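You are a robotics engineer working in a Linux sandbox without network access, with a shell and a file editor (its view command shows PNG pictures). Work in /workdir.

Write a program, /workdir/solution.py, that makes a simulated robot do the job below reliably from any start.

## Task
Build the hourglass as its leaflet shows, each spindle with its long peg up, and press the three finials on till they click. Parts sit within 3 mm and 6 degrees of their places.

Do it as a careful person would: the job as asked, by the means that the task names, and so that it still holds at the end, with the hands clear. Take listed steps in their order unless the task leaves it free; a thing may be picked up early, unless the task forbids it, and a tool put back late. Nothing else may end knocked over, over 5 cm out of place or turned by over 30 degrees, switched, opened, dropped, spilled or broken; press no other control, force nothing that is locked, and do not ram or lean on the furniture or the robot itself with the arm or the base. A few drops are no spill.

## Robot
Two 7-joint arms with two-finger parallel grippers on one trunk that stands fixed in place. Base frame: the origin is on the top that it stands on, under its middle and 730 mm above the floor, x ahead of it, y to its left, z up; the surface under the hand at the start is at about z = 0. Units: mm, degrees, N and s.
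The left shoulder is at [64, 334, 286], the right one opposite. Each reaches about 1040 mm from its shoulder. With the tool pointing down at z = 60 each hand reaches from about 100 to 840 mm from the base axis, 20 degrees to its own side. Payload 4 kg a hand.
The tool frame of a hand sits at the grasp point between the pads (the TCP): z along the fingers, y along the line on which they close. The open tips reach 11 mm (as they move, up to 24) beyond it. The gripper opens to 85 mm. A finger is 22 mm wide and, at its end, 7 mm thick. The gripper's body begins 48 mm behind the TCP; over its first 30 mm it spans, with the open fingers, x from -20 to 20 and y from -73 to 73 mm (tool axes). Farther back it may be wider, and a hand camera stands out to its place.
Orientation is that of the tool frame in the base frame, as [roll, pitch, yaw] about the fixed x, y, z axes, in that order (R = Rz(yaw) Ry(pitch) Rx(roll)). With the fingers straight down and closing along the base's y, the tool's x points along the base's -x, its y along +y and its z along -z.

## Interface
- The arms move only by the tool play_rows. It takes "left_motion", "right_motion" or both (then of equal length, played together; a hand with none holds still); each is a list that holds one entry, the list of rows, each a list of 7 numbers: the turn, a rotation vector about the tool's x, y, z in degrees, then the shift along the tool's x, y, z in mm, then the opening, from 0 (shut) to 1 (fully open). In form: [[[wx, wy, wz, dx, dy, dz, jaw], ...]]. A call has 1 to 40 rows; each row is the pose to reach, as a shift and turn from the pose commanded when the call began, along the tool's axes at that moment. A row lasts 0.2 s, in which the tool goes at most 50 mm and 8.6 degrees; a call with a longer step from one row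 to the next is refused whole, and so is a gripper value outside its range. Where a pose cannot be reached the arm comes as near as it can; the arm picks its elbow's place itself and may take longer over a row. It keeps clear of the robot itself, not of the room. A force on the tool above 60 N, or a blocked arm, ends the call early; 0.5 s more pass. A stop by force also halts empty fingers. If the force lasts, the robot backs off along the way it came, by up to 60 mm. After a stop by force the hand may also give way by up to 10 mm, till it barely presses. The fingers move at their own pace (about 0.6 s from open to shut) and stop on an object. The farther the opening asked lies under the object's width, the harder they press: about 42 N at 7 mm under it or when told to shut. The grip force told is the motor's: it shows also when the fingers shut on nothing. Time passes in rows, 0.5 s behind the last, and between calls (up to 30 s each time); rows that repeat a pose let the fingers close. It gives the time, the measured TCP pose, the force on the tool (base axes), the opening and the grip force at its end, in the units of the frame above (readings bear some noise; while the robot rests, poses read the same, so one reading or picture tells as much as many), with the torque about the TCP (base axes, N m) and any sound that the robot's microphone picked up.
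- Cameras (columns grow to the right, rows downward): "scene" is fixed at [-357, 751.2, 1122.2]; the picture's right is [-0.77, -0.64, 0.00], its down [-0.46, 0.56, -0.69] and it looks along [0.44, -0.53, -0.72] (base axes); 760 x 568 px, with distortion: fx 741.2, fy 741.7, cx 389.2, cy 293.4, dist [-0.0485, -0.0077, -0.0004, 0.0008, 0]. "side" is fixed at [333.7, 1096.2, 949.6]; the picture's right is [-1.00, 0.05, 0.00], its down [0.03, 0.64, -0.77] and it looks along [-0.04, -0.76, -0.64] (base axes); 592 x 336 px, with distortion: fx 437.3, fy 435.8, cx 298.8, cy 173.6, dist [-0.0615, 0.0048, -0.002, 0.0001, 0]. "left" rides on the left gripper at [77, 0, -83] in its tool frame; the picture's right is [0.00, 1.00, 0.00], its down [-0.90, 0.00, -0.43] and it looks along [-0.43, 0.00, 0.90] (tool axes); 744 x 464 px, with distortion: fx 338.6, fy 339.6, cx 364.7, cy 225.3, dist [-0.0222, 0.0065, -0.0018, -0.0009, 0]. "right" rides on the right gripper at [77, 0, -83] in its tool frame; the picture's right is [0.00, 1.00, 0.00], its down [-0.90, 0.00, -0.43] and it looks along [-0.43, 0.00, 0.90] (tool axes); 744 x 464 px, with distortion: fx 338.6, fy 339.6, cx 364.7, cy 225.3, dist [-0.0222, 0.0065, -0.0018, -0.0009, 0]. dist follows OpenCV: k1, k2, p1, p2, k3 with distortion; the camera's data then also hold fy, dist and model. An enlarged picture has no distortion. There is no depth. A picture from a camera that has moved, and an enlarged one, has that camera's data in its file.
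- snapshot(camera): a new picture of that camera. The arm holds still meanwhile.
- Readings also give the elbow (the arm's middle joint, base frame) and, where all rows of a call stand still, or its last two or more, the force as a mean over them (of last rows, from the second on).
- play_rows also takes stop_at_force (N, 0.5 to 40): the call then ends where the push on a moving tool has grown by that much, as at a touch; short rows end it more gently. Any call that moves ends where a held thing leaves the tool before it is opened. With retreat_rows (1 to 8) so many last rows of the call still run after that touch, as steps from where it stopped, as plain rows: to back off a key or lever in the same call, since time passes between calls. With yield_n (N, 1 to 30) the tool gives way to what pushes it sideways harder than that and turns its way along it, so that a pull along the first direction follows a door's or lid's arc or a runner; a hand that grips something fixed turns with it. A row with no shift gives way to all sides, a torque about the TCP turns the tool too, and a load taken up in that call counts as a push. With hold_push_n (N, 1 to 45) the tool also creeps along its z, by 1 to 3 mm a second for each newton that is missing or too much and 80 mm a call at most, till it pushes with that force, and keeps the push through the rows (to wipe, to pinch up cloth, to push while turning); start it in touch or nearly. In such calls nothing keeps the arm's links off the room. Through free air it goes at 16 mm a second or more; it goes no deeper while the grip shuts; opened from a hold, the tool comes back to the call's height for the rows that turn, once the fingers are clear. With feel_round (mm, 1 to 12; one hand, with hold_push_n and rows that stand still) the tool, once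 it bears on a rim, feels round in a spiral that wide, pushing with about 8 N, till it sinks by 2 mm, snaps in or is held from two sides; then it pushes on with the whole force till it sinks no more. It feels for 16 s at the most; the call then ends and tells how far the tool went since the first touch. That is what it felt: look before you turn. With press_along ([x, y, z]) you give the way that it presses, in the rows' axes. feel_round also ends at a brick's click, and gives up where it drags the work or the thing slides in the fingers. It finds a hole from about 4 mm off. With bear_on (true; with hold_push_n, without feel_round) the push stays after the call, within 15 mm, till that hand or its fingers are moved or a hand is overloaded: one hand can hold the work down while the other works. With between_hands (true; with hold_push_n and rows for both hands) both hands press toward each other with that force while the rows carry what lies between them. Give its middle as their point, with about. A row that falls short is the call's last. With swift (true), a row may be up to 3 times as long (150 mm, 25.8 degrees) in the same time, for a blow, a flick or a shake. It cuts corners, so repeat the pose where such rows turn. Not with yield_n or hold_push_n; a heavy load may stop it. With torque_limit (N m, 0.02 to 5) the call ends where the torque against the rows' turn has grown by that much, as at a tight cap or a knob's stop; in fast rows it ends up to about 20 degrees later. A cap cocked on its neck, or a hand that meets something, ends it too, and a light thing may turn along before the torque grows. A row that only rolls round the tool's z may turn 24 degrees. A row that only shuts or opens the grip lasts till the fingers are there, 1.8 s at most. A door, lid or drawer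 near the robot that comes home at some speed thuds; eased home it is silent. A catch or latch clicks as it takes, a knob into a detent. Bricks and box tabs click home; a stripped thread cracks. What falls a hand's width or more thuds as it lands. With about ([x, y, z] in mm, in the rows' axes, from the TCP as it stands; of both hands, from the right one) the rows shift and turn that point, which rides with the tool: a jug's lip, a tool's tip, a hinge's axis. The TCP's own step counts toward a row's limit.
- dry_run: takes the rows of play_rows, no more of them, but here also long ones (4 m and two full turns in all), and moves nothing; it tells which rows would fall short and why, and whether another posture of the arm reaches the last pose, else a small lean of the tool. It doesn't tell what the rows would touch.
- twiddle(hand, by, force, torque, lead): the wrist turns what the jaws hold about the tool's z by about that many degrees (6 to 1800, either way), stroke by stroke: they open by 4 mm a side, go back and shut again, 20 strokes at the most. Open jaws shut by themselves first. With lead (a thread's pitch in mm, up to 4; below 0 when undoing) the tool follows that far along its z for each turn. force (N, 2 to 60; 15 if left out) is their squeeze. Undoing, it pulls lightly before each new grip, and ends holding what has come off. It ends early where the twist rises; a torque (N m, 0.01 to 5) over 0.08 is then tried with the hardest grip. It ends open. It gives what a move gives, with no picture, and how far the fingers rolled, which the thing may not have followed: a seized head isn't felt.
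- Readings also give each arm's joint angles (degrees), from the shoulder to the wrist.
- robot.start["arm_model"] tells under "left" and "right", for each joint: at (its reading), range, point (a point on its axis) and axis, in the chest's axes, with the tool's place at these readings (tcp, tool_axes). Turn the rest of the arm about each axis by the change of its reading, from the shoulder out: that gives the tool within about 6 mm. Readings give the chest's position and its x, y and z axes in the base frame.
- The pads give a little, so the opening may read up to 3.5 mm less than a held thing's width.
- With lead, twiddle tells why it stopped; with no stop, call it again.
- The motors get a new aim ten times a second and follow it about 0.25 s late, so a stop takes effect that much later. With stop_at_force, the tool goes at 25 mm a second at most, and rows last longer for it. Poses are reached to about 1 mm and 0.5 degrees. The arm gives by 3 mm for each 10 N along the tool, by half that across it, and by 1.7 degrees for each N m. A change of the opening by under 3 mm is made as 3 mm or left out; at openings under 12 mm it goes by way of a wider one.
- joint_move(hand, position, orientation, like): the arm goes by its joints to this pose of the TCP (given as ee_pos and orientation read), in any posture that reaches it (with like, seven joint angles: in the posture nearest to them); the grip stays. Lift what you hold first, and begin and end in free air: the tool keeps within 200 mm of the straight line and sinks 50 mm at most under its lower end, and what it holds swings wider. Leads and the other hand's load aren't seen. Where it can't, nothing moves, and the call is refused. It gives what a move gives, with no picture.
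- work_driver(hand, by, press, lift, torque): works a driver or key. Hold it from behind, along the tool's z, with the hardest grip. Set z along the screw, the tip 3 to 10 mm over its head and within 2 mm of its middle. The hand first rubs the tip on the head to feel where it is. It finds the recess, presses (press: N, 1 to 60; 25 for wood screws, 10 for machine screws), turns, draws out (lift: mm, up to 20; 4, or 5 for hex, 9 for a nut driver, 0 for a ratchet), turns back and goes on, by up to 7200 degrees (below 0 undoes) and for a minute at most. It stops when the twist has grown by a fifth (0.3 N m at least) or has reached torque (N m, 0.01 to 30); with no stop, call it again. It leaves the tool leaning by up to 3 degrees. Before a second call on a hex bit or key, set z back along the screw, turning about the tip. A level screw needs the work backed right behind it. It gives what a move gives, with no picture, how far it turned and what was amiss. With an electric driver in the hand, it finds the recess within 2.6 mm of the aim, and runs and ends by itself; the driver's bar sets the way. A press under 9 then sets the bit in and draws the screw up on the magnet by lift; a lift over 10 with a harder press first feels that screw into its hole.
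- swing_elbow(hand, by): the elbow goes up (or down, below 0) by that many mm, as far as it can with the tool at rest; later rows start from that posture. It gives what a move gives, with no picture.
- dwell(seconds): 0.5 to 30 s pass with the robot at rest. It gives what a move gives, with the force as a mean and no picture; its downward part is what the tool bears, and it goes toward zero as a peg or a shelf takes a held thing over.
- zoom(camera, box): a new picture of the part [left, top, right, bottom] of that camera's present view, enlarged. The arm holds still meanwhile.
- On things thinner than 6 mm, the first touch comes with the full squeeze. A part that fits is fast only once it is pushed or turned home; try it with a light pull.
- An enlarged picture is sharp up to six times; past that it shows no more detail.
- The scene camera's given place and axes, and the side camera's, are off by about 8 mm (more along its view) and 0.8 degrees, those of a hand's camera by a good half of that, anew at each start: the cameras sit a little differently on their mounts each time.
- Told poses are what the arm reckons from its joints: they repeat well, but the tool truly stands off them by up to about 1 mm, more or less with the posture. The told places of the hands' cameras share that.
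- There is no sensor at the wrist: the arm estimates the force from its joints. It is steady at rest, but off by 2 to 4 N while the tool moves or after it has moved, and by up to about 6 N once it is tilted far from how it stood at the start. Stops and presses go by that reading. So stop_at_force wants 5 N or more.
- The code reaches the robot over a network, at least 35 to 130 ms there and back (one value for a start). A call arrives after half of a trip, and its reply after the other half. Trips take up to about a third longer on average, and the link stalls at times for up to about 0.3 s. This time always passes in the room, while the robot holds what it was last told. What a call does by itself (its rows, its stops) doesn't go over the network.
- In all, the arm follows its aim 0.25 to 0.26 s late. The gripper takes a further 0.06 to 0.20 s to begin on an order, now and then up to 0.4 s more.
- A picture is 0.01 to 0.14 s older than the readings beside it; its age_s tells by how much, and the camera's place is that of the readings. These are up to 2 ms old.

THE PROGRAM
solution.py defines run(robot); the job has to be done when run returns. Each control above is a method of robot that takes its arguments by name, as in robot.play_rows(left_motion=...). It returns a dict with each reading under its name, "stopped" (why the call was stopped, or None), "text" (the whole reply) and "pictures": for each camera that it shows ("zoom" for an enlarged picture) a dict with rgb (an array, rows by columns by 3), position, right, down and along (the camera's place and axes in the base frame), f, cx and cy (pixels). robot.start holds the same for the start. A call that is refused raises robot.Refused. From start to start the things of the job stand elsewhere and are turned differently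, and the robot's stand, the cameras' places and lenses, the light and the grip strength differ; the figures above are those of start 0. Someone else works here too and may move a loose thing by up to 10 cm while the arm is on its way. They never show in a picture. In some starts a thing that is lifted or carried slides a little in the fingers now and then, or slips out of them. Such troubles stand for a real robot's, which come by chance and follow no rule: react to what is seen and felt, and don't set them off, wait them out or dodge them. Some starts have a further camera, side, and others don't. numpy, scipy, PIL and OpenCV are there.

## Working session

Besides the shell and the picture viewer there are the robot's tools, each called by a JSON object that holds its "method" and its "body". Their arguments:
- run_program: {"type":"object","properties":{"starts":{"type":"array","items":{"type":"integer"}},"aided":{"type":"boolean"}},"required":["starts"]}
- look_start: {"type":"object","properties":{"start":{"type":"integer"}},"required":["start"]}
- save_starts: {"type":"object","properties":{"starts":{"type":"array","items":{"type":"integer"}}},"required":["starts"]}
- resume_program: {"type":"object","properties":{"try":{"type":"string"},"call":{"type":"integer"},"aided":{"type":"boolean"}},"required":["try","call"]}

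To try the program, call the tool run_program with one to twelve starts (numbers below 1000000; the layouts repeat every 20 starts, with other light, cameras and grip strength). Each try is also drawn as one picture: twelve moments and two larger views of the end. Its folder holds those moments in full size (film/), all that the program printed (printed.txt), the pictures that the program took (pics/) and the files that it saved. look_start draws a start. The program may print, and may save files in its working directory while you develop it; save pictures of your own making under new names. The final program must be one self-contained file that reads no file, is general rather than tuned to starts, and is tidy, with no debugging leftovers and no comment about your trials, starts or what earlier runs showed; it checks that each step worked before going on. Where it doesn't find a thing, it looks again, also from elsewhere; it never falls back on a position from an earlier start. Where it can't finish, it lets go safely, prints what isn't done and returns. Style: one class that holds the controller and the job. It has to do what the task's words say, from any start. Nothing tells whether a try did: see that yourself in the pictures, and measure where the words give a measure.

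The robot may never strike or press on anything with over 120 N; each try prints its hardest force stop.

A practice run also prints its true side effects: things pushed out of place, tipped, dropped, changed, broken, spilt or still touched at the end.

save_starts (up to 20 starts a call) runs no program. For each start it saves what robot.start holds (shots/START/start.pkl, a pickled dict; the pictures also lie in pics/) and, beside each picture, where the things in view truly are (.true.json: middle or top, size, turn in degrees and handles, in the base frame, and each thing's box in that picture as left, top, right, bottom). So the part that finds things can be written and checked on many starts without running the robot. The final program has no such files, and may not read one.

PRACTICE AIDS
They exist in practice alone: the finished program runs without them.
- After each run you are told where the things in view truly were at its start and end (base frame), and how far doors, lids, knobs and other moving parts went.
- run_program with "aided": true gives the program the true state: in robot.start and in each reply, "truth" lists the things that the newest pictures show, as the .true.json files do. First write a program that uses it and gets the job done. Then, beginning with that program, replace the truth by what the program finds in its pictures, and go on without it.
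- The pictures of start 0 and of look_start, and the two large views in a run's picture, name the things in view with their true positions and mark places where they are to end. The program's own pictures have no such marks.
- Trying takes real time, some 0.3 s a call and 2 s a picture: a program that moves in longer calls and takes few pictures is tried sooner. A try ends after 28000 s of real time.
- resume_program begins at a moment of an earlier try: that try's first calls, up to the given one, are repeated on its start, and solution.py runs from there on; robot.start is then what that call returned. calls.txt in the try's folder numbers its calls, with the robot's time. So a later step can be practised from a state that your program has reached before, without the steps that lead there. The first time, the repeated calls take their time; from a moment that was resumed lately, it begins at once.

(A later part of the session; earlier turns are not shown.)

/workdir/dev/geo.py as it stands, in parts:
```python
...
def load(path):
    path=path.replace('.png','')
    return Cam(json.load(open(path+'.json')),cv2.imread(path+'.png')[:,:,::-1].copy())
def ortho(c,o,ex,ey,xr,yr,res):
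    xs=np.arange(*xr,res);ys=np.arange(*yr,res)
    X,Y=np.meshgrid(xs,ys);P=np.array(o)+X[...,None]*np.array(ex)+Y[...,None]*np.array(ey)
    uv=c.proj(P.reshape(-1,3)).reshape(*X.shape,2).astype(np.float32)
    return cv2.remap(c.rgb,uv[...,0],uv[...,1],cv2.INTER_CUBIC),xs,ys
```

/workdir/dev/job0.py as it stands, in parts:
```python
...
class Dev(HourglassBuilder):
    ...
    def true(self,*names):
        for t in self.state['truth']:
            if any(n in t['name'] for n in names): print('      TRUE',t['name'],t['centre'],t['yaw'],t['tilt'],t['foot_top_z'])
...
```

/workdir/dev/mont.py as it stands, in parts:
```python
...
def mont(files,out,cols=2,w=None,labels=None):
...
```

```bash
cd /workdir; cat src/30_motion.py; cat dev/job0.py
```

```text
class HourglassBuilder:
    """Finds the parts, moves the arms and puts the hourglass together."""

    def __init__(self, robot):
        self.robot = robot
        self.state = dict(robot.start)
        chest = np.array(self.state['chest position'])
        self.arms = {hand: arm_from_model(self.state['arm_model'][hand], chest) for hand in HANDS}
        self.aim = {hand: self.tool(hand) for hand in HANDS}
        self.jaw = dict.fromkeys(HANDS, JAW_SPAN)
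        self.load = dict.fromkeys(HANDS)
        self.parts = []
        self.room = []
        self.random = np.random.default_rng(0)

    # ------------------------------------------------------------------------------------ readings

    def call(self, control, **arguments):
        reply = getattr(self.robot, control)(**arguments)
        self.state.update(reply)
        return reply

    def tool(self, hand):
        rotation = Rotation.from_euler('xyz', self.state[hand + '_orientation'], degrees=True).as_matrix()
        return pose_of(self.state[hand + '_ee_pos'], rotation)

    def posture(self, hand):
        return np.array(self.state[hand + '_joint angles'])

    def force(self, hand):
        return np.array(self.state[hand + '_ft_force'])

    # ------------------------------------------------------------------------------ keeping clear

    def solids(self):
        """Everything that stands still, as cylinders and blocks."""
        held = [load.part for load in self.load.values() if load]
        pole = pose_of([10, 0, 85], turn([0, -14, 0]))
        solids = [block('table', [-400, -2000, -100], [1500, 2000, 0]),
                  cylinder('stand', np.eye(4), 50, 0, 70), block('stand', [-105, -28, 55], [86, 28, 102]),
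                  cylinder('stand', pole, 26, 0, 650), cylinder('stand', pole, 110, 650, 950)]
        for part in self.parts:
            if not any(part is other for other in held):
                solids += [cylinder(part.name, part.pose, *bulk) for bulk in BULK[part.kind]]
        return solids + self.room

    def balls(self, hand, postures, opening, load):
        """The moving part of an arm as balls: centres, radii, which are tips, and how many are of the links."""
        tools, places, _ = forward(self.arms[hand], postures)
        shoulder, elbow, wrist = places[:, 1, None], places[:, 3, None], places[:, 5, None]
        links = np.concatenate([shoulder + (elbow - shoulder) * np.linspace(0.3, 1, 6)[:, None],
                                elbow + (wrist - elbow) * np.linspace(0.2, 1, 5)[:, None]], 1)
        local, tips = hand_balls(opening, load)
        centres = np.concatenate([links, local[:, :3] @ tools[:, :3, :3].transpose(0, 2, 1) + tools[:, None, :3, 3]], 1)
        radii = np.r_[50, 50, 50, 52, 56, 58, 54, 48, 44, 48, 52, local[:, 3]]
        return centres, radii, np.r_[np.zeros(links.shape[1], bool), tips]

    def arm_now(self, hand):
        centres, radii, _ = self.balls(hand, self.posture(hand), self.jaw[hand], self.load[hand])
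        return centres[0], radii

    def clearance(self, hand, postures, opening, load, touch=(), other=None):
        """The least gap for each posture. Tips may touch the things named; other: balls of the other arm."""
        centres, radii, tips = self.balls(hand, postures, opening, load)
        least = np.full(len(centres), 200.0)
        for solid in self.solids():
            if not (load and load.part and solid[0] == load.part.name):
                gaps = distance_to_solid(centres, solid) - radii
                least = np.minimum(least, gaps[:, ~tips if solid[0] in touch else slice(None)].min(1))
        for owner, arm in self.arms.items():
            first = 8 if owner == hand else 0
            base = pose_of(arm.shoulder)
            for solid in (cylinder('base', base, 50, -286, -70), cylinder('base', base, 64, -70, 50)):
                least = np.minimum(least, (distance_to_solid(centres[:, first:], solid) - radii[first:]).min(1))
        own = np.linalg.norm(centres[:, 12:, None] - centres[:, None, :3], axis=3) - radii[12:, None] - radii[:3]
        least = np.minimum(least, own.min((1, 2)))
        if other is not None:
            least = np.minimum(least, gaps_to_balls(centres, radii, *other))
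        return least

    # ------------------------------------------------------------------------------------ planning

    def plan(self, hand, strokes, opening, load=None, touch=(), costs=0.0, other=None, least=4.0):
        """Chooses among strokes, each a list of tool poses, and finds the postures for it.

        Returns None if no stroke is both within reach and clear.
        """
        arm, strokes = self.arms[hand], np.array(strokes)
        postures, index = rough_postures(arm, strokes[:, -1])
        keep = joint_room(arm, postures).min(1) > -5
        postures, index = postures[keep], index[keep]
        track, cost = np.zeros((len(index), 0, 7)), (costs + np.zeros(len(strokes)))[index]
        for step in reversed(range(strokes.shape[1])):
            if not len(index):
                return None
            postures, arrived = follow(arm, postures, strokes[index, step])
            track = np.concatenate([postures[:, None], track], 1)
            keep = arrived & (joint_room(arm, postures) > [8, 5, 8, 3, 8, 5, 8]).all(1)
            postures, index, track, cost = postures[keep], index[keep], track[keep], cost[keep]
        if not len(index):
            return None
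        cost = cost + np.max([awkwardness(arm, track[:, step]) for step in range(track.shape[1])], 0)
        cost += np.abs(track[:, 0] - self.posture(hand)) @ [0.12, 0.12, 0.12, 0.05, 0.08, 0.08, 0.04]
        cost += np.maximum(620 - forward(arm, track[:, -1])[1][:, 3, 2], 0) / 8
        best = None
        for batch in np.array_split(np.argsort(cost), 1 + len(cost) // 150):
            if best and best.cost < cost[batch[0]]:
                break
            gaps = self.clearance(hand, track[batch].reshape(-1, 7), opening, load, touch, other).reshape(len(batch), -1)
            total = cost[batch] + 2.5 * np.maximum(30 - gaps.min(1), 0) + 2 * np.maximum(30 - gaps[:, 0], 0)
            total[(gaps.min(1) < least) | (gaps[:, 0] < least + 6)] = np.inf
            pick = np.argmin(total)
            if total[pick] < (best.cost if best else np.inf):
                chosen = batch[pick]
                best = SimpleNamespace(hand=hand, cost=total[pick], index=index[chosen], poses=strokes[index[chosen]],
                                       track=track[chosen], opening=opening, load=load)
        return best

    def route(self, hand, goal):
        """Postures that lead to the goal along clear straight lines in joint space, or None."""
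        arm, start, other = self.arms[hand], self.posture(hand), self.arm_now(OTHER[hand])

        def gaps(postures):
            return self.clearance(hand, postures, self.jaw[hand], self.load[hand], other=other)

        ends = np.array([start, goal])
        at_ends = gaps(ends)

        def clear(a, b):
            line = np.linspace(a, b, 2 + int(np.abs(b - a) @ [1, 1, 0.8, 0.8, 0.5, 0.5, 0.2] / 3))
            wanted = np.minimum(25, (at_ends - 3 + np.abs(line[:, None] - ends).max(2) / 2).min(1))
            return all((gaps(line[some]) >= wanted[some]).all() for some in (slice(None, None, 6), slice(None)))

        def length(*way):
            return np.linalg.norm(np.diff([start, *way, goal], axis=0) * [1, 1, 1, 1, 0.7, 0.7, 0.3], axis=1).sum()

        if clear(start, goal):
            return [goal]
        leaving, arriving = [], []
        for spread in (8, 15, 25, 40, 60):
            vias = start + (goal - start) * self.random.uniform(0, 1, (120, 1)) + self.random.normal(0, spread, (120, 7))
            vias = vias[joint_room(arm, vias).min(1) > 6]
            for via in sorted(vias[gaps(vias) > 35], key=length)[:30] if len(vias) else []:
                leaves, arrives = clear(start, via), clear(via, goal)
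                if leaves and arrives:
                    return [via, goal]
                leaving += [via] * leaves
                arriving += [via] * arrives
            for first, second in sorted(itertools.product(leaving, arriving), key=lambda way: length(*way))[:25]:
                if clear(first, second):
                    return [first, second, goal]
        return None

    # -------------------------------------------------------------------------------------- moving

    def hop(self, hand, goal, depth=0):
        """A straight move in joint space, in pieces so short that the tool hardly leaves its chord."""
        start = self.posture(hand)
        tools = forward(self.arms[hand], np.linspace(start, goal, 11))[0]
        places = tools[:, :3, 3]
        bulge = np.linalg.norm(places - np.linspace(places[0], places[-1], 11), axis=1).max()
        if depth > 3 or (bulge < 90 and places[:, 2].min() > places[[0, -1], 2].min() - 30):
            angles = Rotation.from_matrix(tools[-1, :3, :3]).as_euler('xyz', degrees=True)
            try:
                reply = self.call('joint_move', hand=hand, position=places[-1].tolist(), orientation=angles.tolist(),
                                  like=goal.tolist())
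                return self.after_move(hand, tools[-1], reply)
            except self.robot.Refused:
                if depth > 2:
                    raise Setback(f'the {hand} arm refuses its way') from None
        self.hop(hand, (start + goal) / 2, depth + 1)
        return self.hop(hand, goal, depth + 1)

    def after_move(self, hand, goal, reply):
        self.aim[hand] = self.tool(hand) if reply['stopped'] else goal
        if reply['stopped']:
            raise Setback(f'the {hand} arm was stopped: {reply["stopped"]}')

    def make_room(self, hand, plan):
        """Takes the other arm out of the way of a planned stroke."""
        centres, radii, _ = self.balls(hand, plan.track, plan.opening, plan.load)
        needed = centres.reshape(-1, 3), np.tile(radii, len(centres))
        here, sizes = self.arm_now(OTHER[hand])
        if gaps_to_balls(here[None], sizes, *needed)[0] < 45:
            self.park(OTHER[hand], needed)

    def park(self, hand, keep_off=None):
        """Raises an arm to a resting place on its own side."""
        side = np.sign(self.arms[hand].shoulder[1])
        spots = list(itertools.product((200, 320, 440), side * np.array([130, 280, 430, 580]), (400, 520, 640)))
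        poses = [[pose_of(spot, axes_from(-UP, x))] for spot in spots for x in ([1, 0, 0], [0, 1, 0], [0, -1, 0])]
        costs = np.repeat([abs(abs(y) - 430) / 10 for _, y, _ in spots], 3)
        other = self.arm_now(OTHER[hand])
        if keep_off is not None:
            other = np.r_[other[0], keep_off[0]], np.r_[other[1], keep_off[1] + 25]
        plan = self.plan(hand, poses, self.jaw[hand], self.load[hand], costs=costs, other=other, least=10)
        way = plan and self.route(hand, plan.track[0])
        if not way:
            raise Setback(f'no resting place for the {hand} arm')
        for posture in way:
            self.hop(hand, posture)

    def travel(self, plan, make_room=True):
        """Brings an arm to the start of a planned stroke."""
        hand = plan.hand
        if make_room:
            self.make_room(hand, plan)
        way = self.route(hand, plan.track[0])
        if not way and make_room:
            sweep = np.linspace(self.posture(hand), plan.track[0], 6)
            self.make_room(hand, SimpleNamespace(track=np.r_[sweep, plan.track], opening=plan.opening, load=plan.load))
            way = self.route(hand, plan.track[0])
        if not way:
            raise Setback(f'no clear way for the {hand} arm')
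        for posture in way:
            self.hop(hand, posture)

    def slide(self, hand, goal=None, pace=30.0, opening=None, wait=0, **options):
        """Moves the tool along a straight line, by pace mm a row, and sets the fingers."""
        goal = self.aim[hand] if goal is None else goal
        if opening is not None:
            self.jaw[hand] = opening
        shift, twist = gap_between(self.aim[hand], goal)
        count = int(np.clip(np.ceil(max(np.linalg.norm(shift) / pace, np.linalg.norm(twist) / 6)), 1, 40 - wait))
        shares = np.minimum(np.arange(1, count + wait + 1) / count, 1)
        rows = [[*(twist * share).tolist(), *(shift * share).tolist(), self.jaw[hand] / JAW_SPAN] for share in shares]
        reply = self.call('play_rows', **{hand + '_motion': [rows]}, **options)
        arrived = not reply['stopped'] and np.linalg.norm(self.tool(hand)[:3, 3] - goal[:3, 3]) < 2.5
        self.aim[hand] = goal if arrived else self.tool(hand)
        return reply

GRIP['glass']=(53.,92.)
ROUND=np.arange(0,360,15)
TILTS=(0,12,-12,24,-24,36,-36)
class Dev(HourglassBuilder):
    def call(self,control,**a):
        t=time.time()
        try: r=super().call(control,**a)
        except self.robot.Refused as e:
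            print('   REFUSED',control,e); raise
        h=a.get('hand') or ('left' if 'left_motion' in a else 'right' if 'right_motion' in a else None)
        self.n=getattr(self,'n',0)+1
        if h:
            S=self.state; extra=[l for l in r['text'].split('\n') if not l.startswith(('t:','left_','right_','chest')) and 'joints allow' not in l]
            print(f"  #{self.n} {control[:5]} {h[0]} t{S['t']}",S[h+'_ee_pos'],'F',S[h+'_ft_force'],'w',S[h+'_width'],'q',np.round(S[h+'_joint angles']).astype(int).tolist(),extra or '',self.inhand(h))
        return r
    def inhand(self,h):
        L=self.load[h]
        if not L: return ''
        n={'seat':'cork','glass':'sand','top':'knobbed','spindle':'turned spindle'}.get(L.kind,L.kind)
        c={'seat':7,'glass':72,'top':16,'spindle':6.5,'finial':12.5}[L.kind]
        T=self.tool(h); e=carry_over(T@L.pose,[0,0,c])
        ts=[t for t in self.state['truth'] if n in t['name']]
        if not ts: return 'unseen'
        t=min(ts,key=lambda t:np.linalg.norm(t['centre']-e))
        return f"HELD {np.round(T[:3,:3].T@(t['centre']-e),1)} tilt {t['tilt']} vs {angle_between((T@L.pose)[:3,2],UP):.0f} grip {self.state[h+'_grip_force']}"
    def true(self,*names):
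        for t in self.state['truth']:
            if any(n in t['name'] for n in names): print('      TRUE',t['name'],t['centre'],t['yaw'],t['tilt'],t['foot_top_z'])
    def from_truth(self):
        K={'hourglass foot':'foot','cork seat':'seat','sand glass':'glass','knobbed hourglass top':'top','turned spindle':'spindle','acorn finial':'finial'}
        xs=[];ys=[-390]
        for t in self.state['truth']:
            c=np.array(t['centre'],float)
            if t['name'] in K:
                k=K[t['name']]
                if k=='spindle':
                    ax=turn([0,0,t['yaw']])@[0,1,0]; p=pose_of(c-6.5*ax,axes_from(ax,UP))
                else: p=pose_of(c*[1,1,0])@spin(t['yaw']+90)
                self.parts.append(SimpleNamespace(kind=k,name=k+str(len(self.parts)),pose=p)); xs.append(c[0]+100); ys.append(c[1]-110)
            elif t['name']=='hourglass leaflet':
                p=pose_of(c*[1,1,0])@spin(t['yaw'])
                self.room+=[block('leaflet',[-212,0,-10],[212,60,310],p@pose_of([0,-96.5,0],turn([-30,0,0]))),block('leaflet',[-212,-40,0],[212,97,100],p)]
                cs=carry_over(p,[[a,b,0] for a in(-210,210) for b in(-96,96)]); xs.append(cs[:,0].max()); ys.append(cs[:,1].min())
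            elif 'cradle' in t['name']: self.room.append(block('cradle',[-67,-68,0],[67,68,17],pose_of(c*[1,1,0])@spin(t['yaw'])))
        self.room+=[block('wall',[max(xs),-2000,0],[2000,2000,2000]),block('wall',[-2000,-2000,0],[2000,min(ys),2000])]
        print('walls',max(xs),min(ys))
    def of(self,k): return [p for p in self.parts if p.kind==k]
    def scene(self,P,rad=110,cam='scene'):
        p=self.robot.start['pictures'][cam]; M=np.array([p['right'],p['down'],p['along']])
        v=M@(np.array(P)-p['position']); u=p['f']*v[0]/v[2]+p['cx']; w=p['f']*v[1]/v[2]+p['cy']; r=rad*p['f']/v[2]
        try: self.call('zoom',camera=cam,box=[int(u-r*1.33),int(w-r),int(u+r*1.33),int(w+r)])
        except Exception as e: pass
    def take_plan(self,hand,part,grasps,costs=0.):
        st=[[shifted(part.pose@g,UP*z) for z in(70,25,0)] for g in grasps]
        return self.plan(hand,st,GRIP[part.kind][0]+20,touch=('table',part.name,'cradle'),costs=costs)
    def put_plan(self,hand,part,held,target,spins,rise):
        st=[[shifted(target@spin(s)@np.linalg.inv(held),UP*z) for z in(rise,rise/2,0)] for s in spins]
        load=SimpleNamespace(part=part,kind=part.kind,pose=held)
        return self.plan(hand,st,GRIP[part.kind][0]+12,load,touch=['table']+[p.name for p in self.built])
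    def take(self,plan,part):
        h=plan.hand; self.travel(plan); self.slide(h,plan.poses[1],opening=plan.opening)
        self.slide(h,plan.poses[2],pace=8,wait=1); self.slide(h,opening=0,wait=3)
        self.jaw[h]=0
        self.load[h]=SimpleNamespace(part=part,kind=part.kind,pose=np.linalg.inv(self.tool(h))@part.pose)
        self.load[h].pose=np.linalg.inv(plan.poses[2])@part.pose
        self.slide(h,plan.poses[0],pace=20); pass
    def balls(self,hand,postures,opening,load):
        return super().balls(hand,postures,opening if opening>0 or load is None else GRIP[load.kind][0],load)
    def put(self,h,part,target,spins,rise,depth):
        plan=self.put_plan(h,part,self.load[h].pose,target,spins,rise); self.travel(plan)
        g=plan.poses[-1]
        self.slide(h,shifted(g,UP*(depth+4)),pace=15,wait=1); pass
        self.slide(h,shifted(g,UP*-3),pace=2,stop_at_force=10)
        print('   left to go',self.tool(h)[:3,3]-g[:3,3])
        if self.tool(h)[2,3]-g[2,3]>2:
            self.scene(g[:3,3]-UP*50)
            along=(self.tool(h)[:3,:3].T@-UP).tolist()
            if part.kind=='finial': self.slide(h,wait=8,hold_push_n=45,press_along=along)
            else: self.slide(h,wait=2,hold_push_n=10,feel_round=3,press_along=along)
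            print('   left to go',self.tool(h)[:3,3]-g[:3,3])
        self.slide(h,self.tool(h),opening=GRIP[part.kind][0]+12,wait=2)
        part.pose=g@self.load[h].pose; self.load[h]=None; self.built.append(part)
        self.slide(h,shifted(g,UP*(60)),pace=15)
        pass; self.true({'seat':'cork','glass':'sand','top':'knobbed','spindle':'turned spindle'}.get(part.kind,part.kind),'foot')
    def fit(self,part,target,rise,depth):
        print('==',part.name)
        spins=[0,120,240] if part.kind=='top' else ROUND
        best=None
        for tilt in TILTS:
            if best and best[0]<2*abs(tilt)+40: break
            for h in HANDS:
                for off in (range(0,120,15) if part.kind=='top' else [0]):
                    g=spin(off)@grasp_on(part.kind,tilt)
                    a=self.take_plan(h,part,[spin(s)@g for s in spins])
                    b=a and self.put_plan(h,part,np.linalg.inv(g),target,spins,rise)
                    if b and (not best or a.cost+b.cost+2*abs(tilt)<best[0]): best=(a.cost+b.cost+2*abs(tilt),a,tilt)
        print('  plan',best[0],best[1].hand,best[2])
        self.take(best[1],part); self.put(best[1].hand,part,target,spins,rise,depth)
    def spindle(self,part,target):
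        print('==',part.name)
        gs=[pose_of([13.5+0.7,0,-7.5],axes_from([-1,0,0],[0,0,s])) for s in(1,-1)]
        self.take(self.take_plan('left',part,gs),part)
        for tilt in TILTS:
            g=grasp_on('spindle',tilt)
            if self.put_plan('right',part,np.linalg.inv(g),target,ROUND,45): break
        held=self.load['left'].pose; best=None
        for H in [(380,100,200),(380,0,220),(330,150,200)]:
            for ax in ([0,-1,1],[-.4,-1,1],[0,-1,1.7]):
                S=pose_of(H,axes_from(ax,UP))
                st=[[S@spin(s)@np.linalg.inv(held)@pose_of([0,0,-z]) for z in(0,)] for s in(-30,0,30)]
                a=self.plan('left',st,18,self.load['left'],least=20)
                if not a: continue
                S=a.poses[-1]@held
                c,r,tips=self.balls('left',a.track,18,None)
                st=[[shifted(S@spin(s)@g,S[:3,2]*z) for z in(70,0)] for s in(90,270)]
                b=self.plan('right',st,40,other=(c[0],r),least=5)
                if b and (not best or a.cost+b.cost<best[0]): best=(a.cost+b.cost,a,b,H,ax)
        _,a,b,H,ax=best; print('  handover',best[0],H,ax,tilt)
        self.travel(a); self.travel(b,False); self.slide('right',opening=40,wait=1)
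        pass
        self.slide('right',b.poses[1],pace=12,wait=1); self.scene(H,130)
        self.slide('right',opening=0,wait=3); self.slide('left',opening=40,wait=2)
        self.load['right']=SimpleNamespace(part=part,kind='spindle',pose=np.linalg.inv(g)); self.load['left']=None
        self.slide('left',self.aim['left']@pose_of([0,0,-70]),pace=20); self.true('turned spindle')
        pass
        self.put('right',part,target,ROUND,45,11)
    def job(self):
        self.from_truth(); foot=self.of('foot')[0]; self.built=[foot]; F=foot.pose
        self.fit(self.of('seat')[0],shifted(F,UP*17),60,5)
        self.fit(self.of('glass')[0],shifted(F,UP*21),50,10)
        for k,p in enumerate(self.of('spindle')): self.spindle(p,F@spin(120*k)@pose_of([45,0,22+71]))
        self.scene(F[:3,3]+UP*100)
        self.fit(self.of('top')[0],shifted(F,UP*164),70,24)
        self.scene(F[:3,3]+UP*100)
        for k,p in enumerate(self.of('finial')): self.fit(p,F@spin(120*k)@pose_of([45,0,178]),60,11)
        self.scene(F[:3,3]+UP*100)
import time
np.set_printoptions(precision=2,suppress=True,linewidth=170)
def run(robot):
    import sys,traceback
    t=time.time(); out=sys.stdout; sys.stdout=open('log.txt','w')
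    try: Dev(robot).job(); m='ok'
    except Exception as e: traceback.print_exc(file=sys.stdout); m=repr(e)
    sys.stdout.close(); sys.stdout=out; print(m,'real',time.time()-t)
```

```bash
cd /workdir; cat dev/geo.py dev/mont.py; for r in runs/*; do echo $r $(ls $r/pics/*.png 2>/dev/null | wc -l); done; ls runs/003_start0/pics | head -50; cat shots/3/pics/000_right.json; python dev/mont.py v/a.png 3 620 shots/{1,4,7,10,13,16}/pics/000_right.png
```

```text
import json,numpy as np,cv2
np.set_printoptions(precision=2,suppress=True,linewidth=170)
class Cam:
    def __init__(s,d,rgb=None):
        s.p=np.array(d['position'],float); M=np.array([d['right'],d['down'],d['along']],float)
        u,_,v=np.linalg.svd(M); s.M=u@v
        s.K=np.array([[d['f'],0,d['cx']],[0,d.get('fy',d['f']),d['cy']],[0,0,1]]); s.dist=np.array(d.get('dist',[0]*5),float); s.rgb=rgb
    def proj(s,P):
        v=(np.atleast_2d(P)-s.p)@s.M.T
        return cv2.projectPoints(v.reshape(-1,1,3),np.zeros(3),np.zeros(3),s.K,s.dist)[0].reshape(-1,2)
    def ray(s,uv):
        n=cv2.undistortPoints(np.array(uv,float).reshape(-1,1,2),s.K,s.dist).reshape(-1,2)
        return np.c_[n,np.ones(len(n))]@s.M
    def onz(s,uv,z):
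        r=s.ray(uv); return s.p+r*((z-s.p[2])/r[:,2])[:,None]
def load(path):
    path=path.replace('.png','')
    return Cam(json.load(open(path+'.json')),cv2.imread(path+'.png')[:,:,::-1].copy())
def ortho(c,o,ex,ey,xr,yr,res):
    xs=np.arange(*xr,res);ys=np.arange(*yr,res)
    X,Y=np.meshgrid(xs,ys);P=np.array(o)+X[...,None]*np.array(ex)+Y[...,None]*np.array(ey)
    uv=c.proj(P.reshape(-1,3)).reshape(*X.shape,2).astype(np.float32)
    return cv2.remap(c.rgb,uv[...,0],uv[...,1],cv2.INTER_CUBIC),xs,ys
import sys,cv2,numpy as np
def mont(files,out,cols=2,w=None,labels=None):
    ims=[cv2.imread(f) if isinstance(f,str) else f for f in files]
    if w: ims=[cv2.resize(i,(w,int(i.shape[0]*w/i.shape[1])),interpolation=cv2.INTER_AREA if w<i.shape[1] else cv2.INTER_CUBIC) for i in ims]
    H=max(i.shape[0] for i in ims);W=max(i.shape[1] for i in ims)
    rows=(len(ims)+cols-1)//cols
    o=np.zeros((rows*H,cols*W,3),np.uint8)
    for k,i in enumerate(ims):
        r,c=divmod(k,cols); o[r*H:r*H+i.shape[0],c*W:c*W+i.shape[1]]=i
        lab=labels[k] if labels else (files[k][-28:] if isinstance(files[k],str) else str(k))
        cv2.putText(o,lab,(c*W+4,r*H+14),0,0.45,(0,255,255),1,cv2.LINE_AA)
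    cv2.imwrite(out,o)
if __name__=='__main__':
    mont(sys.argv[4:],sys.argv[1],int(sys.argv[2]),int(sys.argv[3]) or None)
runs/002_start9 14
runs/003_start0 12
runs/004_start13 4
runs/005_start13 16
runs/006_start13 23
runs/007_start13 8
runs/008_start13 4
runs/008_start17 10
runs/008_start18 10
000_left.json
000_left.png
000_right.json
000_right.png
000_scene.json
000_scene.png
000_side.json
000_side.png
003_left.json
003_left.png
004_zoom.json
004_zoom.png
005_zoom.json
005_zoom.png
006_zoom.json
006_zoom.png
007_zoom.json
007_zoom.png
008_zoom.json
008_zoom.png
011_zoom.json
011_zoom.png
013_zoom.json
013_zoom.png
{"position": [299.6, -14.9, 348.7], "right": [0.0002, 1.0, 0.001], "down": [0.9024, -0.0005, 0.4309], "along": [0.4309, 0.0009, -0.9024], "f": 338.6, "cx": 364.7, "cy": 225.3, "fy": 339.6, "dist": [-0.0222, 0.0065, -0.0018, -0.0009, 0], "model": "radial", "age_s": 0.037}
```

View /workdir/v/a.png

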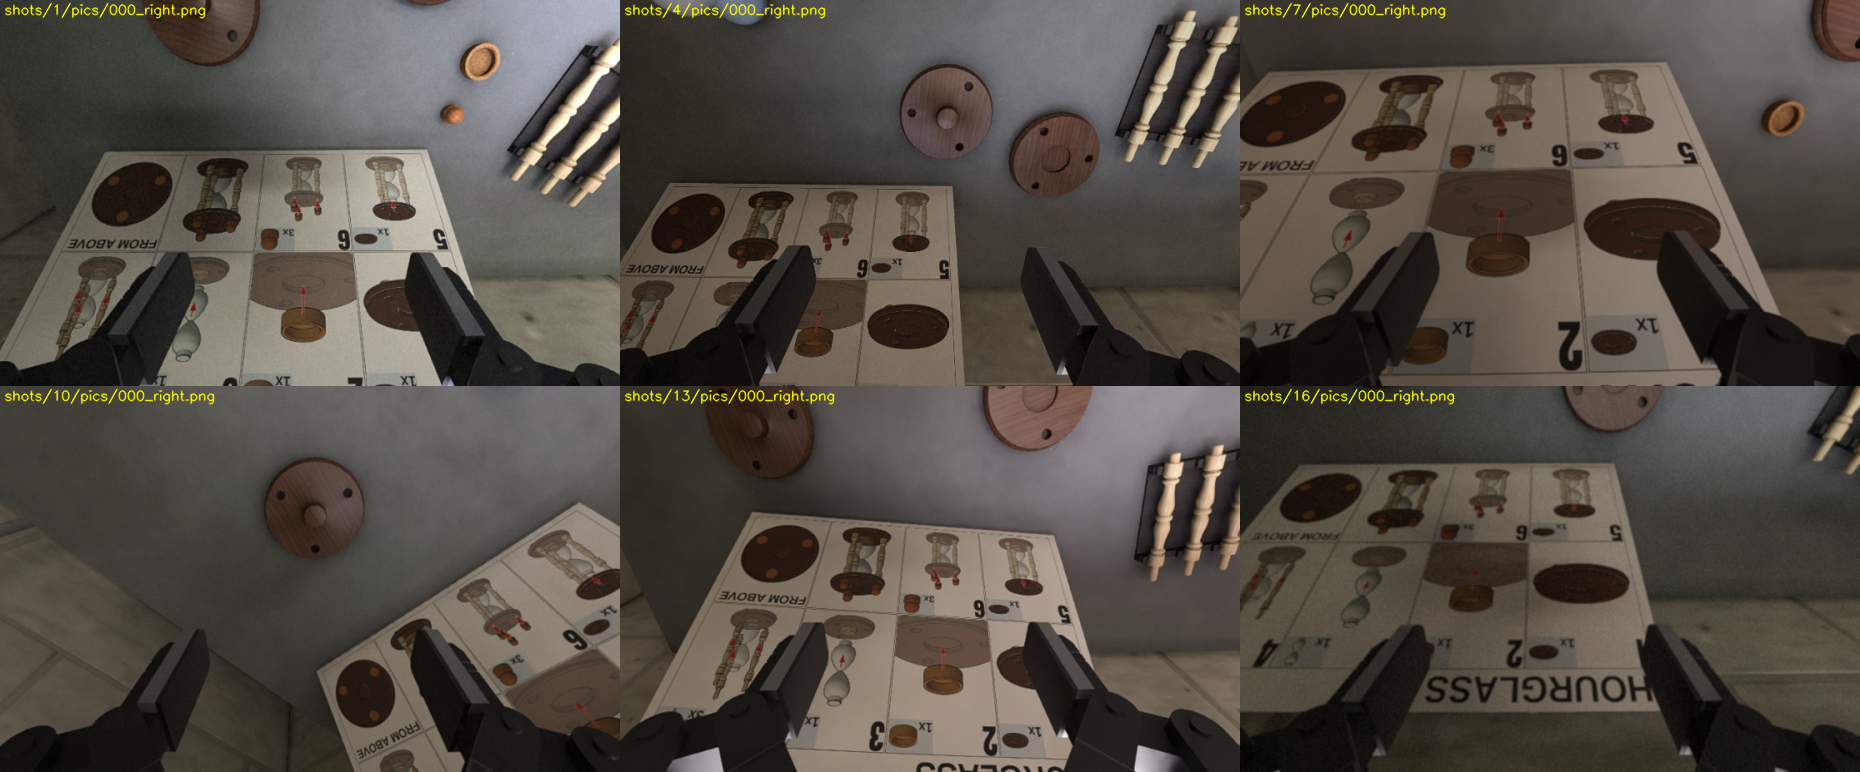

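```bash
cd /workdir; python - <<'E'
import json,pickle,numpy as np
for s in range(20):
    T={}
    import glob
    for f in glob.glob(f'shots/{s}/pics/*.true.json'):
        d=json.load(open(f))
        for t in (d if isinstance(d,list) else d['things']): T[t['name']+str(t['centre'])]=t
    st=pickle.load(open(f'shots/{s}/start.pkl','rb'))
    L=[t for t in T.values() if t['name']=='hourglass leaflet']
    P=np.array([t['centre'] for t in T.values() if any(k in t['name'] for k in('hourglass foot','cork','sand glass','knobbed','turned spindle','acorn'))])
    print(s,'leaf',L[0]['centre'][:2],L[0]['yaw'],'parts x',P[:,0].min(),P[:,0].max(),'y',P[:,1].min(),P[:,1].max(),len(P),'L',np.round(st['left_ee_pos']),round(st['left_orientation'][2]),'R',np.round(st['right_ee_pos']),round(st['right_orientation'][2]),np.round(st['right_elbow']),'side' in st['pictures'])
E
python dev/mont.py v/a.png 3 640 shots/{1,2,3,5,6,8}/pics/000_scene.png
```

```text
0 leaf [558.0, -257.0] -89.0 parts x 153.0 456.0 y -281.0 464.0 10 L [492. 339. 276.] -180 R [451. -86. 310.] -180 [ 219. -291.  673.] True
1 leaf [623.0, -284.0] -90.0 parts x 199.0 519.0 y -341.0 375.0 10 L [472. 269. 248.] 180 R [ 490. -233.  281.] -180 [ 253. -432.  645.] True
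2 leaf [634.0, -210.0] -90.0 parts x 168.0 465.0 y -211.0 387.0 10 L [486. 574. 246.] 180 R [377.   6. 308.] 180 [ 168. -221.  678.] True
3 leaf [521.0, -269.0] -90.0 parts x 36.0 437.0 y -350.0 317.0 10 L [550. 492. 258.] 180 R [376. -14. 266.] 180 [ 174. -232.  679.] True
4 leaf [634.0, -310.0] -90.0 parts x 253.0 488.0 y -340.0 364.0 9 L [469. 275. 245.] 180 R [ 436. -146.  305.] 180 [ 196. -337.  684.] True
5 leaf [633.0, -5.0] -90.0 parts x 150.0 546.0 y -165.0 520.0 10 L [408. 516. 329.] -180 R [376.  -6. 333.] -180 [ 162. -232.  682.] True
6 leaf [590.0, -221.0] -85.0 parts x 123.0 539.0 y -381.0 438.0 10 L [407. 429. 291.] 180 R [373.  46. 326.] 180 [ 175. -196.  668.] True
7 leaf [564.0, -466.0] -89.0 parts x 131.0 521.0 y -349.0 281.0 10 L [441. 129. 265.] -180 R [ 524. -386.  251.] -180 [ 260. -234.  643.] True
8 leaf [637.0, -81.0] -38.0 parts x 60.0 487.0 y -458.0 222.0 10 L [539.  65. 298.] 180 R [ 502. -441.  282.] 180 [ 262. -245.  645.] True
9 leaf [411.0, -684.0] -104.0 parts x 10.0 412.0 y -805.0 22.0 10 L [372. -53. 342.] -180 R [ 430. -456.  258.] -180 [ 196. -280.  681.] True
10 leaf [648.0, -69.0] -49.0 parts x 23.0 451.0 y -299.0 231.0 10 L [542.  44. 349.] -180 R [ 448. -309.  271.] 180 [ 236. -541.  605.] TrueTraceback (most recent call last):
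  File "<stdin>", line 11, in <module>
IndexError: list index out of range
```

View /workdir/v/a.png

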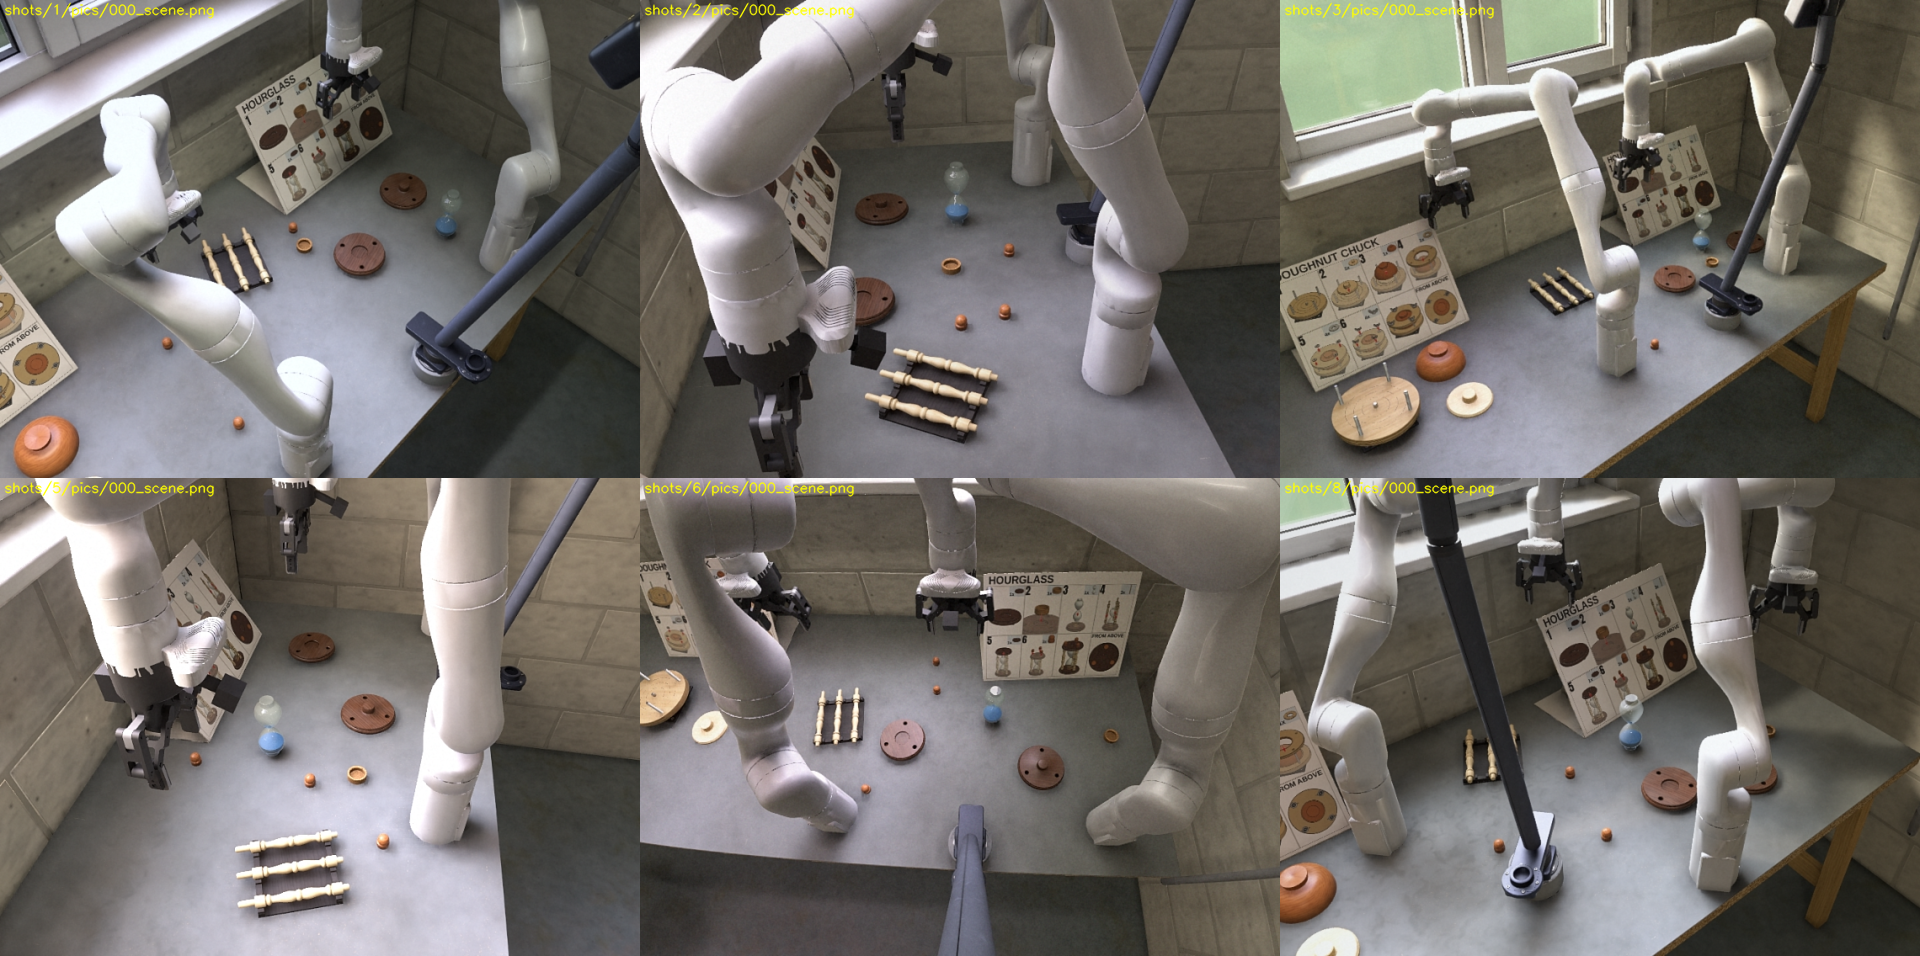

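```bash
cd /workdir; ls shots/*/pics/000_side.png | wc -l; python dev/mont.py v/a.png 4 480 $(ls shots/*/pics/000_side.png | sort -V | head -20)
```

```text
20
```

View /workdir/v/a.png

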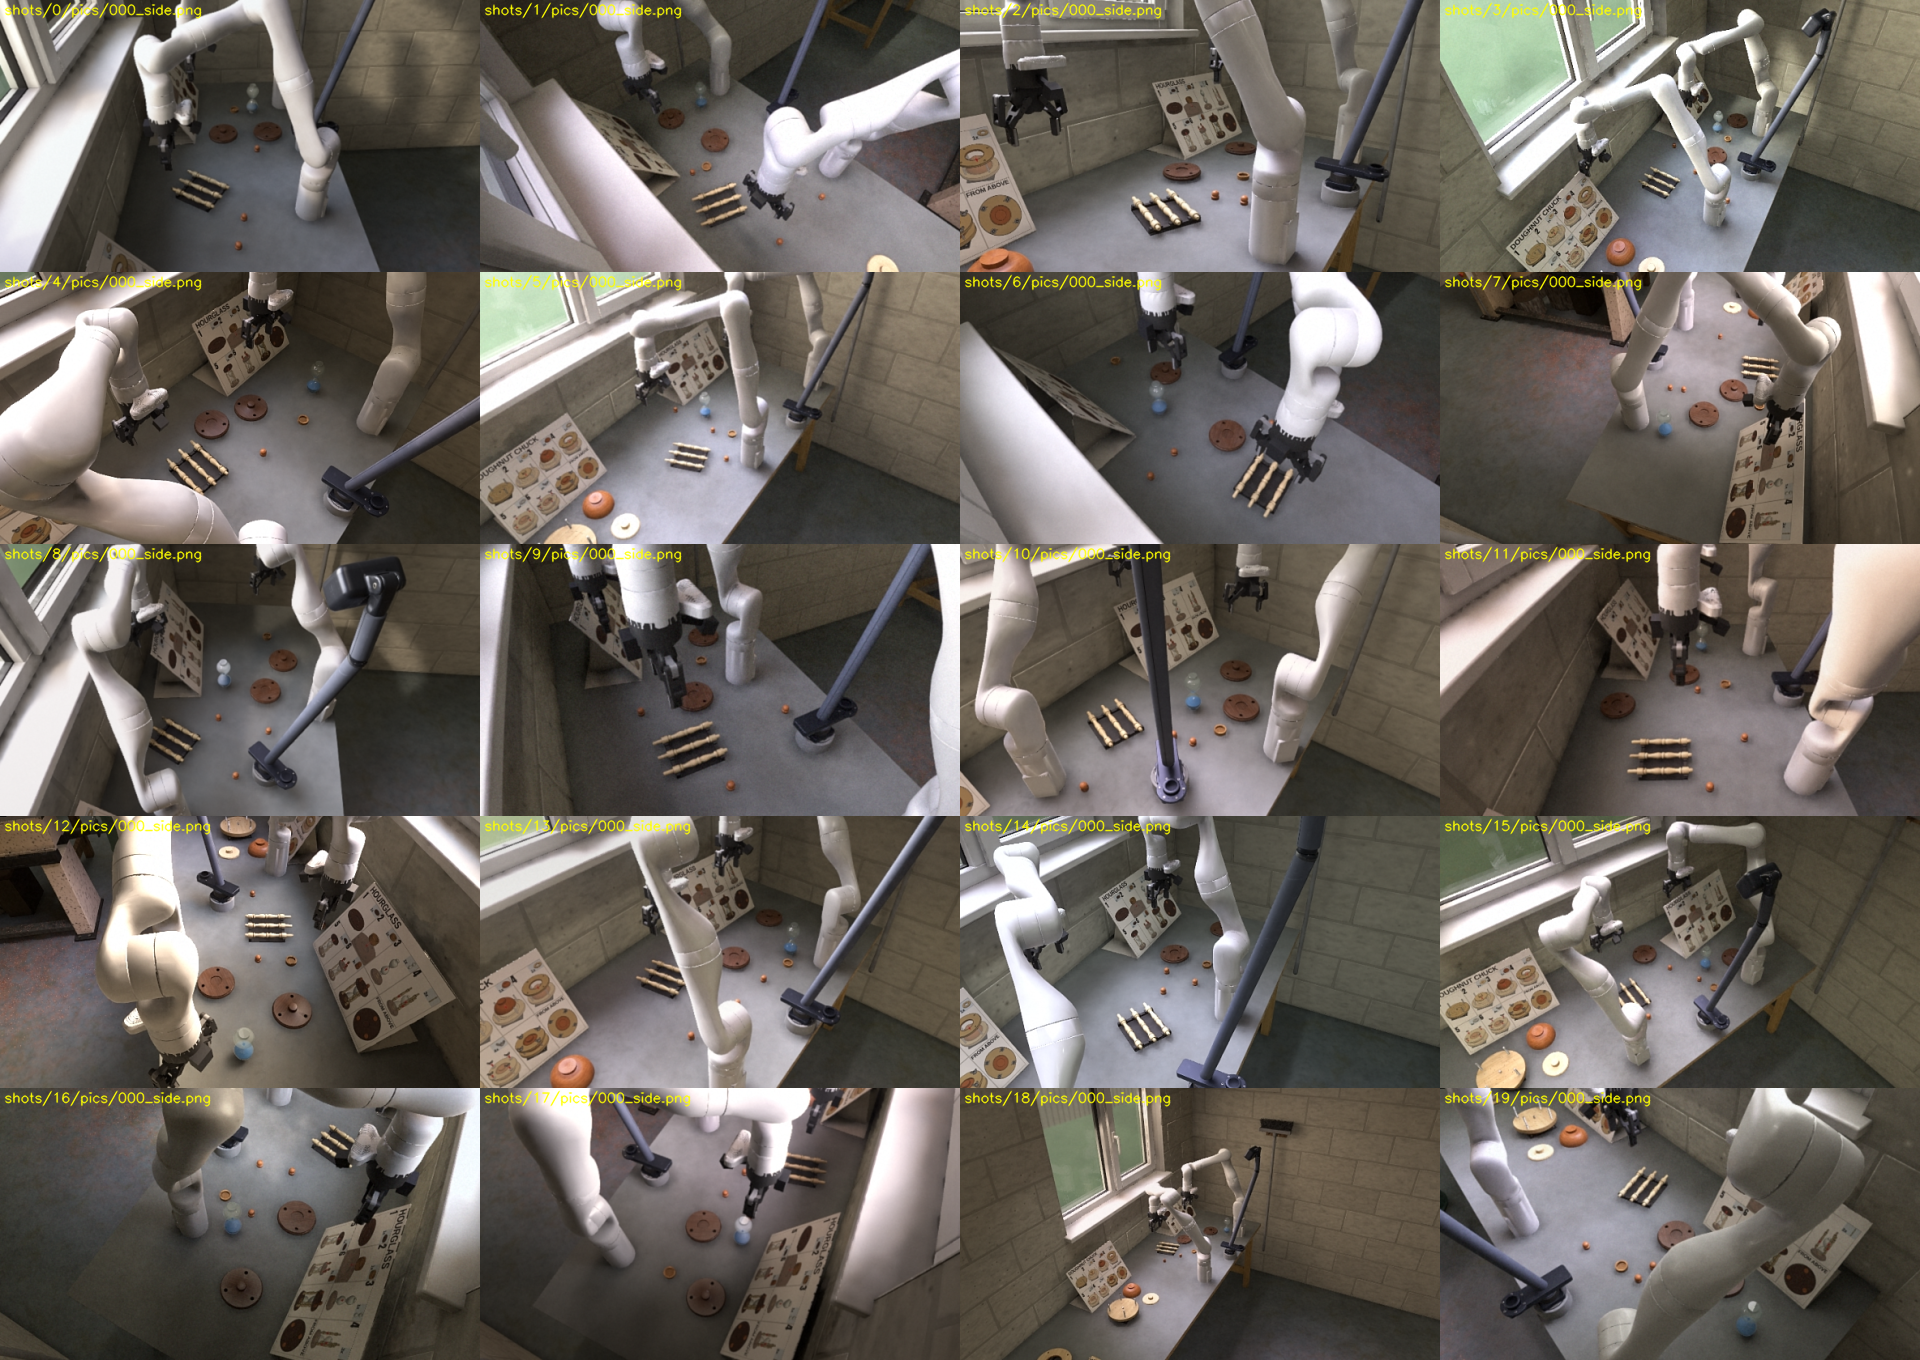

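```bash
cd /workdir; cat > dev/lay.py <<'E'
import json,glob,numpy as np
def things(s):
    T={}
    for f in glob.glob(f'/workdir/shots/{s}/pics/*.true.json'):
        d=json.load(open(f))
        for t in (d if isinstance(d,list) else d['things']): T[t['name']+str(t['centre'])]=t
    return list(T.values())
E
python - <<'E'
import sys; sys.path.insert(0,'dev')
from geo import *; from mont import mont; from lay import things
import collections
print(collections.Counter(t['name'] for s in range(20) for t in things(s)))
ims=[]
for s in range(20):
    out=[]
    best=None
    for cam in('scene','side'):
        c=load(f'shots/{s}/pics/000_{cam}')
        im,xs,ys=ortho(c,[0,0,0],[0,-1,0],[-1,0,0],(-800,1100),(-950,300),8)
        out.append(im)
    im=np.concatenate(out,1)[:,:,::-1].copy()
    im=np.clip(im*(110/np.mean(im[im>0])),0,255).astype(np.uint8)
    for o in(0,len(xs)):
        for (x,y) in((0,0),(60,330),(60,-330)): cv2.circle(im,(o+int((-y+800)/8),int((-x+950)/8)),3,(0,0,255),-1)
        cv2.line(im,(o+100,int((950-620)/8)),(o+int((390+800)/8),int((950-620)/8)),(0,255,0),1)
        cv2.line(im,(o+int((390+800)/8),int(950/8)),(o+int((390+800)/8),int((950-620)/8)),(0,255,0),1)
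    ims.append(im)
mont(ims,'v/a.png',4)
for s in range(20): print(s,[(t['name'][:12],t['centre'][:2],t['yaw']) for t in things(s) if 'leaflet' in t['name']])
E
```

```text
Counter({'turned spindle': 60, 'acorn finial': 59, 'hourglass foot': 20, 'cork seat': 20, 'sand glass': 20, 'knobbed hourglass top': 20, 'hourglass leaflet': 19, 'spindle cradle': 19, 'turned bowl': 5, 'chuck leaflet': 2})
0 [('hourglass le', [558.0, -257.0], -89.0)]
1 [('hourglass le', [623.0, -284.0], -90.0)]
2 [('chuck leafle', [634.0, 790.0], -90.0), ('hourglass le', [634.0, -210.0], -90.0)]
3 [('chuck leafle', [534.0, 740.0], -90.0), ('hourglass le', [521.0, -269.0], -90.0)]
4 [('hourglass le', [634.0, -310.0], -90.0)]
5 [('hourglass le', [633.0, -5.0], -90.0)]
6 [('hourglass le', [590.0, -221.0], -85.0)]
7 [('hourglass le', [564.0, -466.0], -89.0)]
8 [('hourglass le', [637.0, -81.0], -38.0)]
9 [('hourglass le', [411.0, -684.0], -104.0)]
10 [('hourglass le', [648.0, -69.0], -49.0)]
11 []
12 [('hourglass le', [622.0, -61.0], -45.0)]
13 [('hourglass le', [605.0, -286.0], -94.0)]
14 [('hourglass le', [628.0, -684.0], -89.0)]
15 [('hourglass le', [469.0, -347.0], -81.0)]
16 [('hourglass le', [534.0, -360.0], -90.0)]
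17 [('hourglass le', [584.0, -260.0], -90.0)]
18 [('hourglass le', [626.0, -268.0], -88.0)]
19 [('hourglass le', [619.0, -269.0], -91.0)]
```

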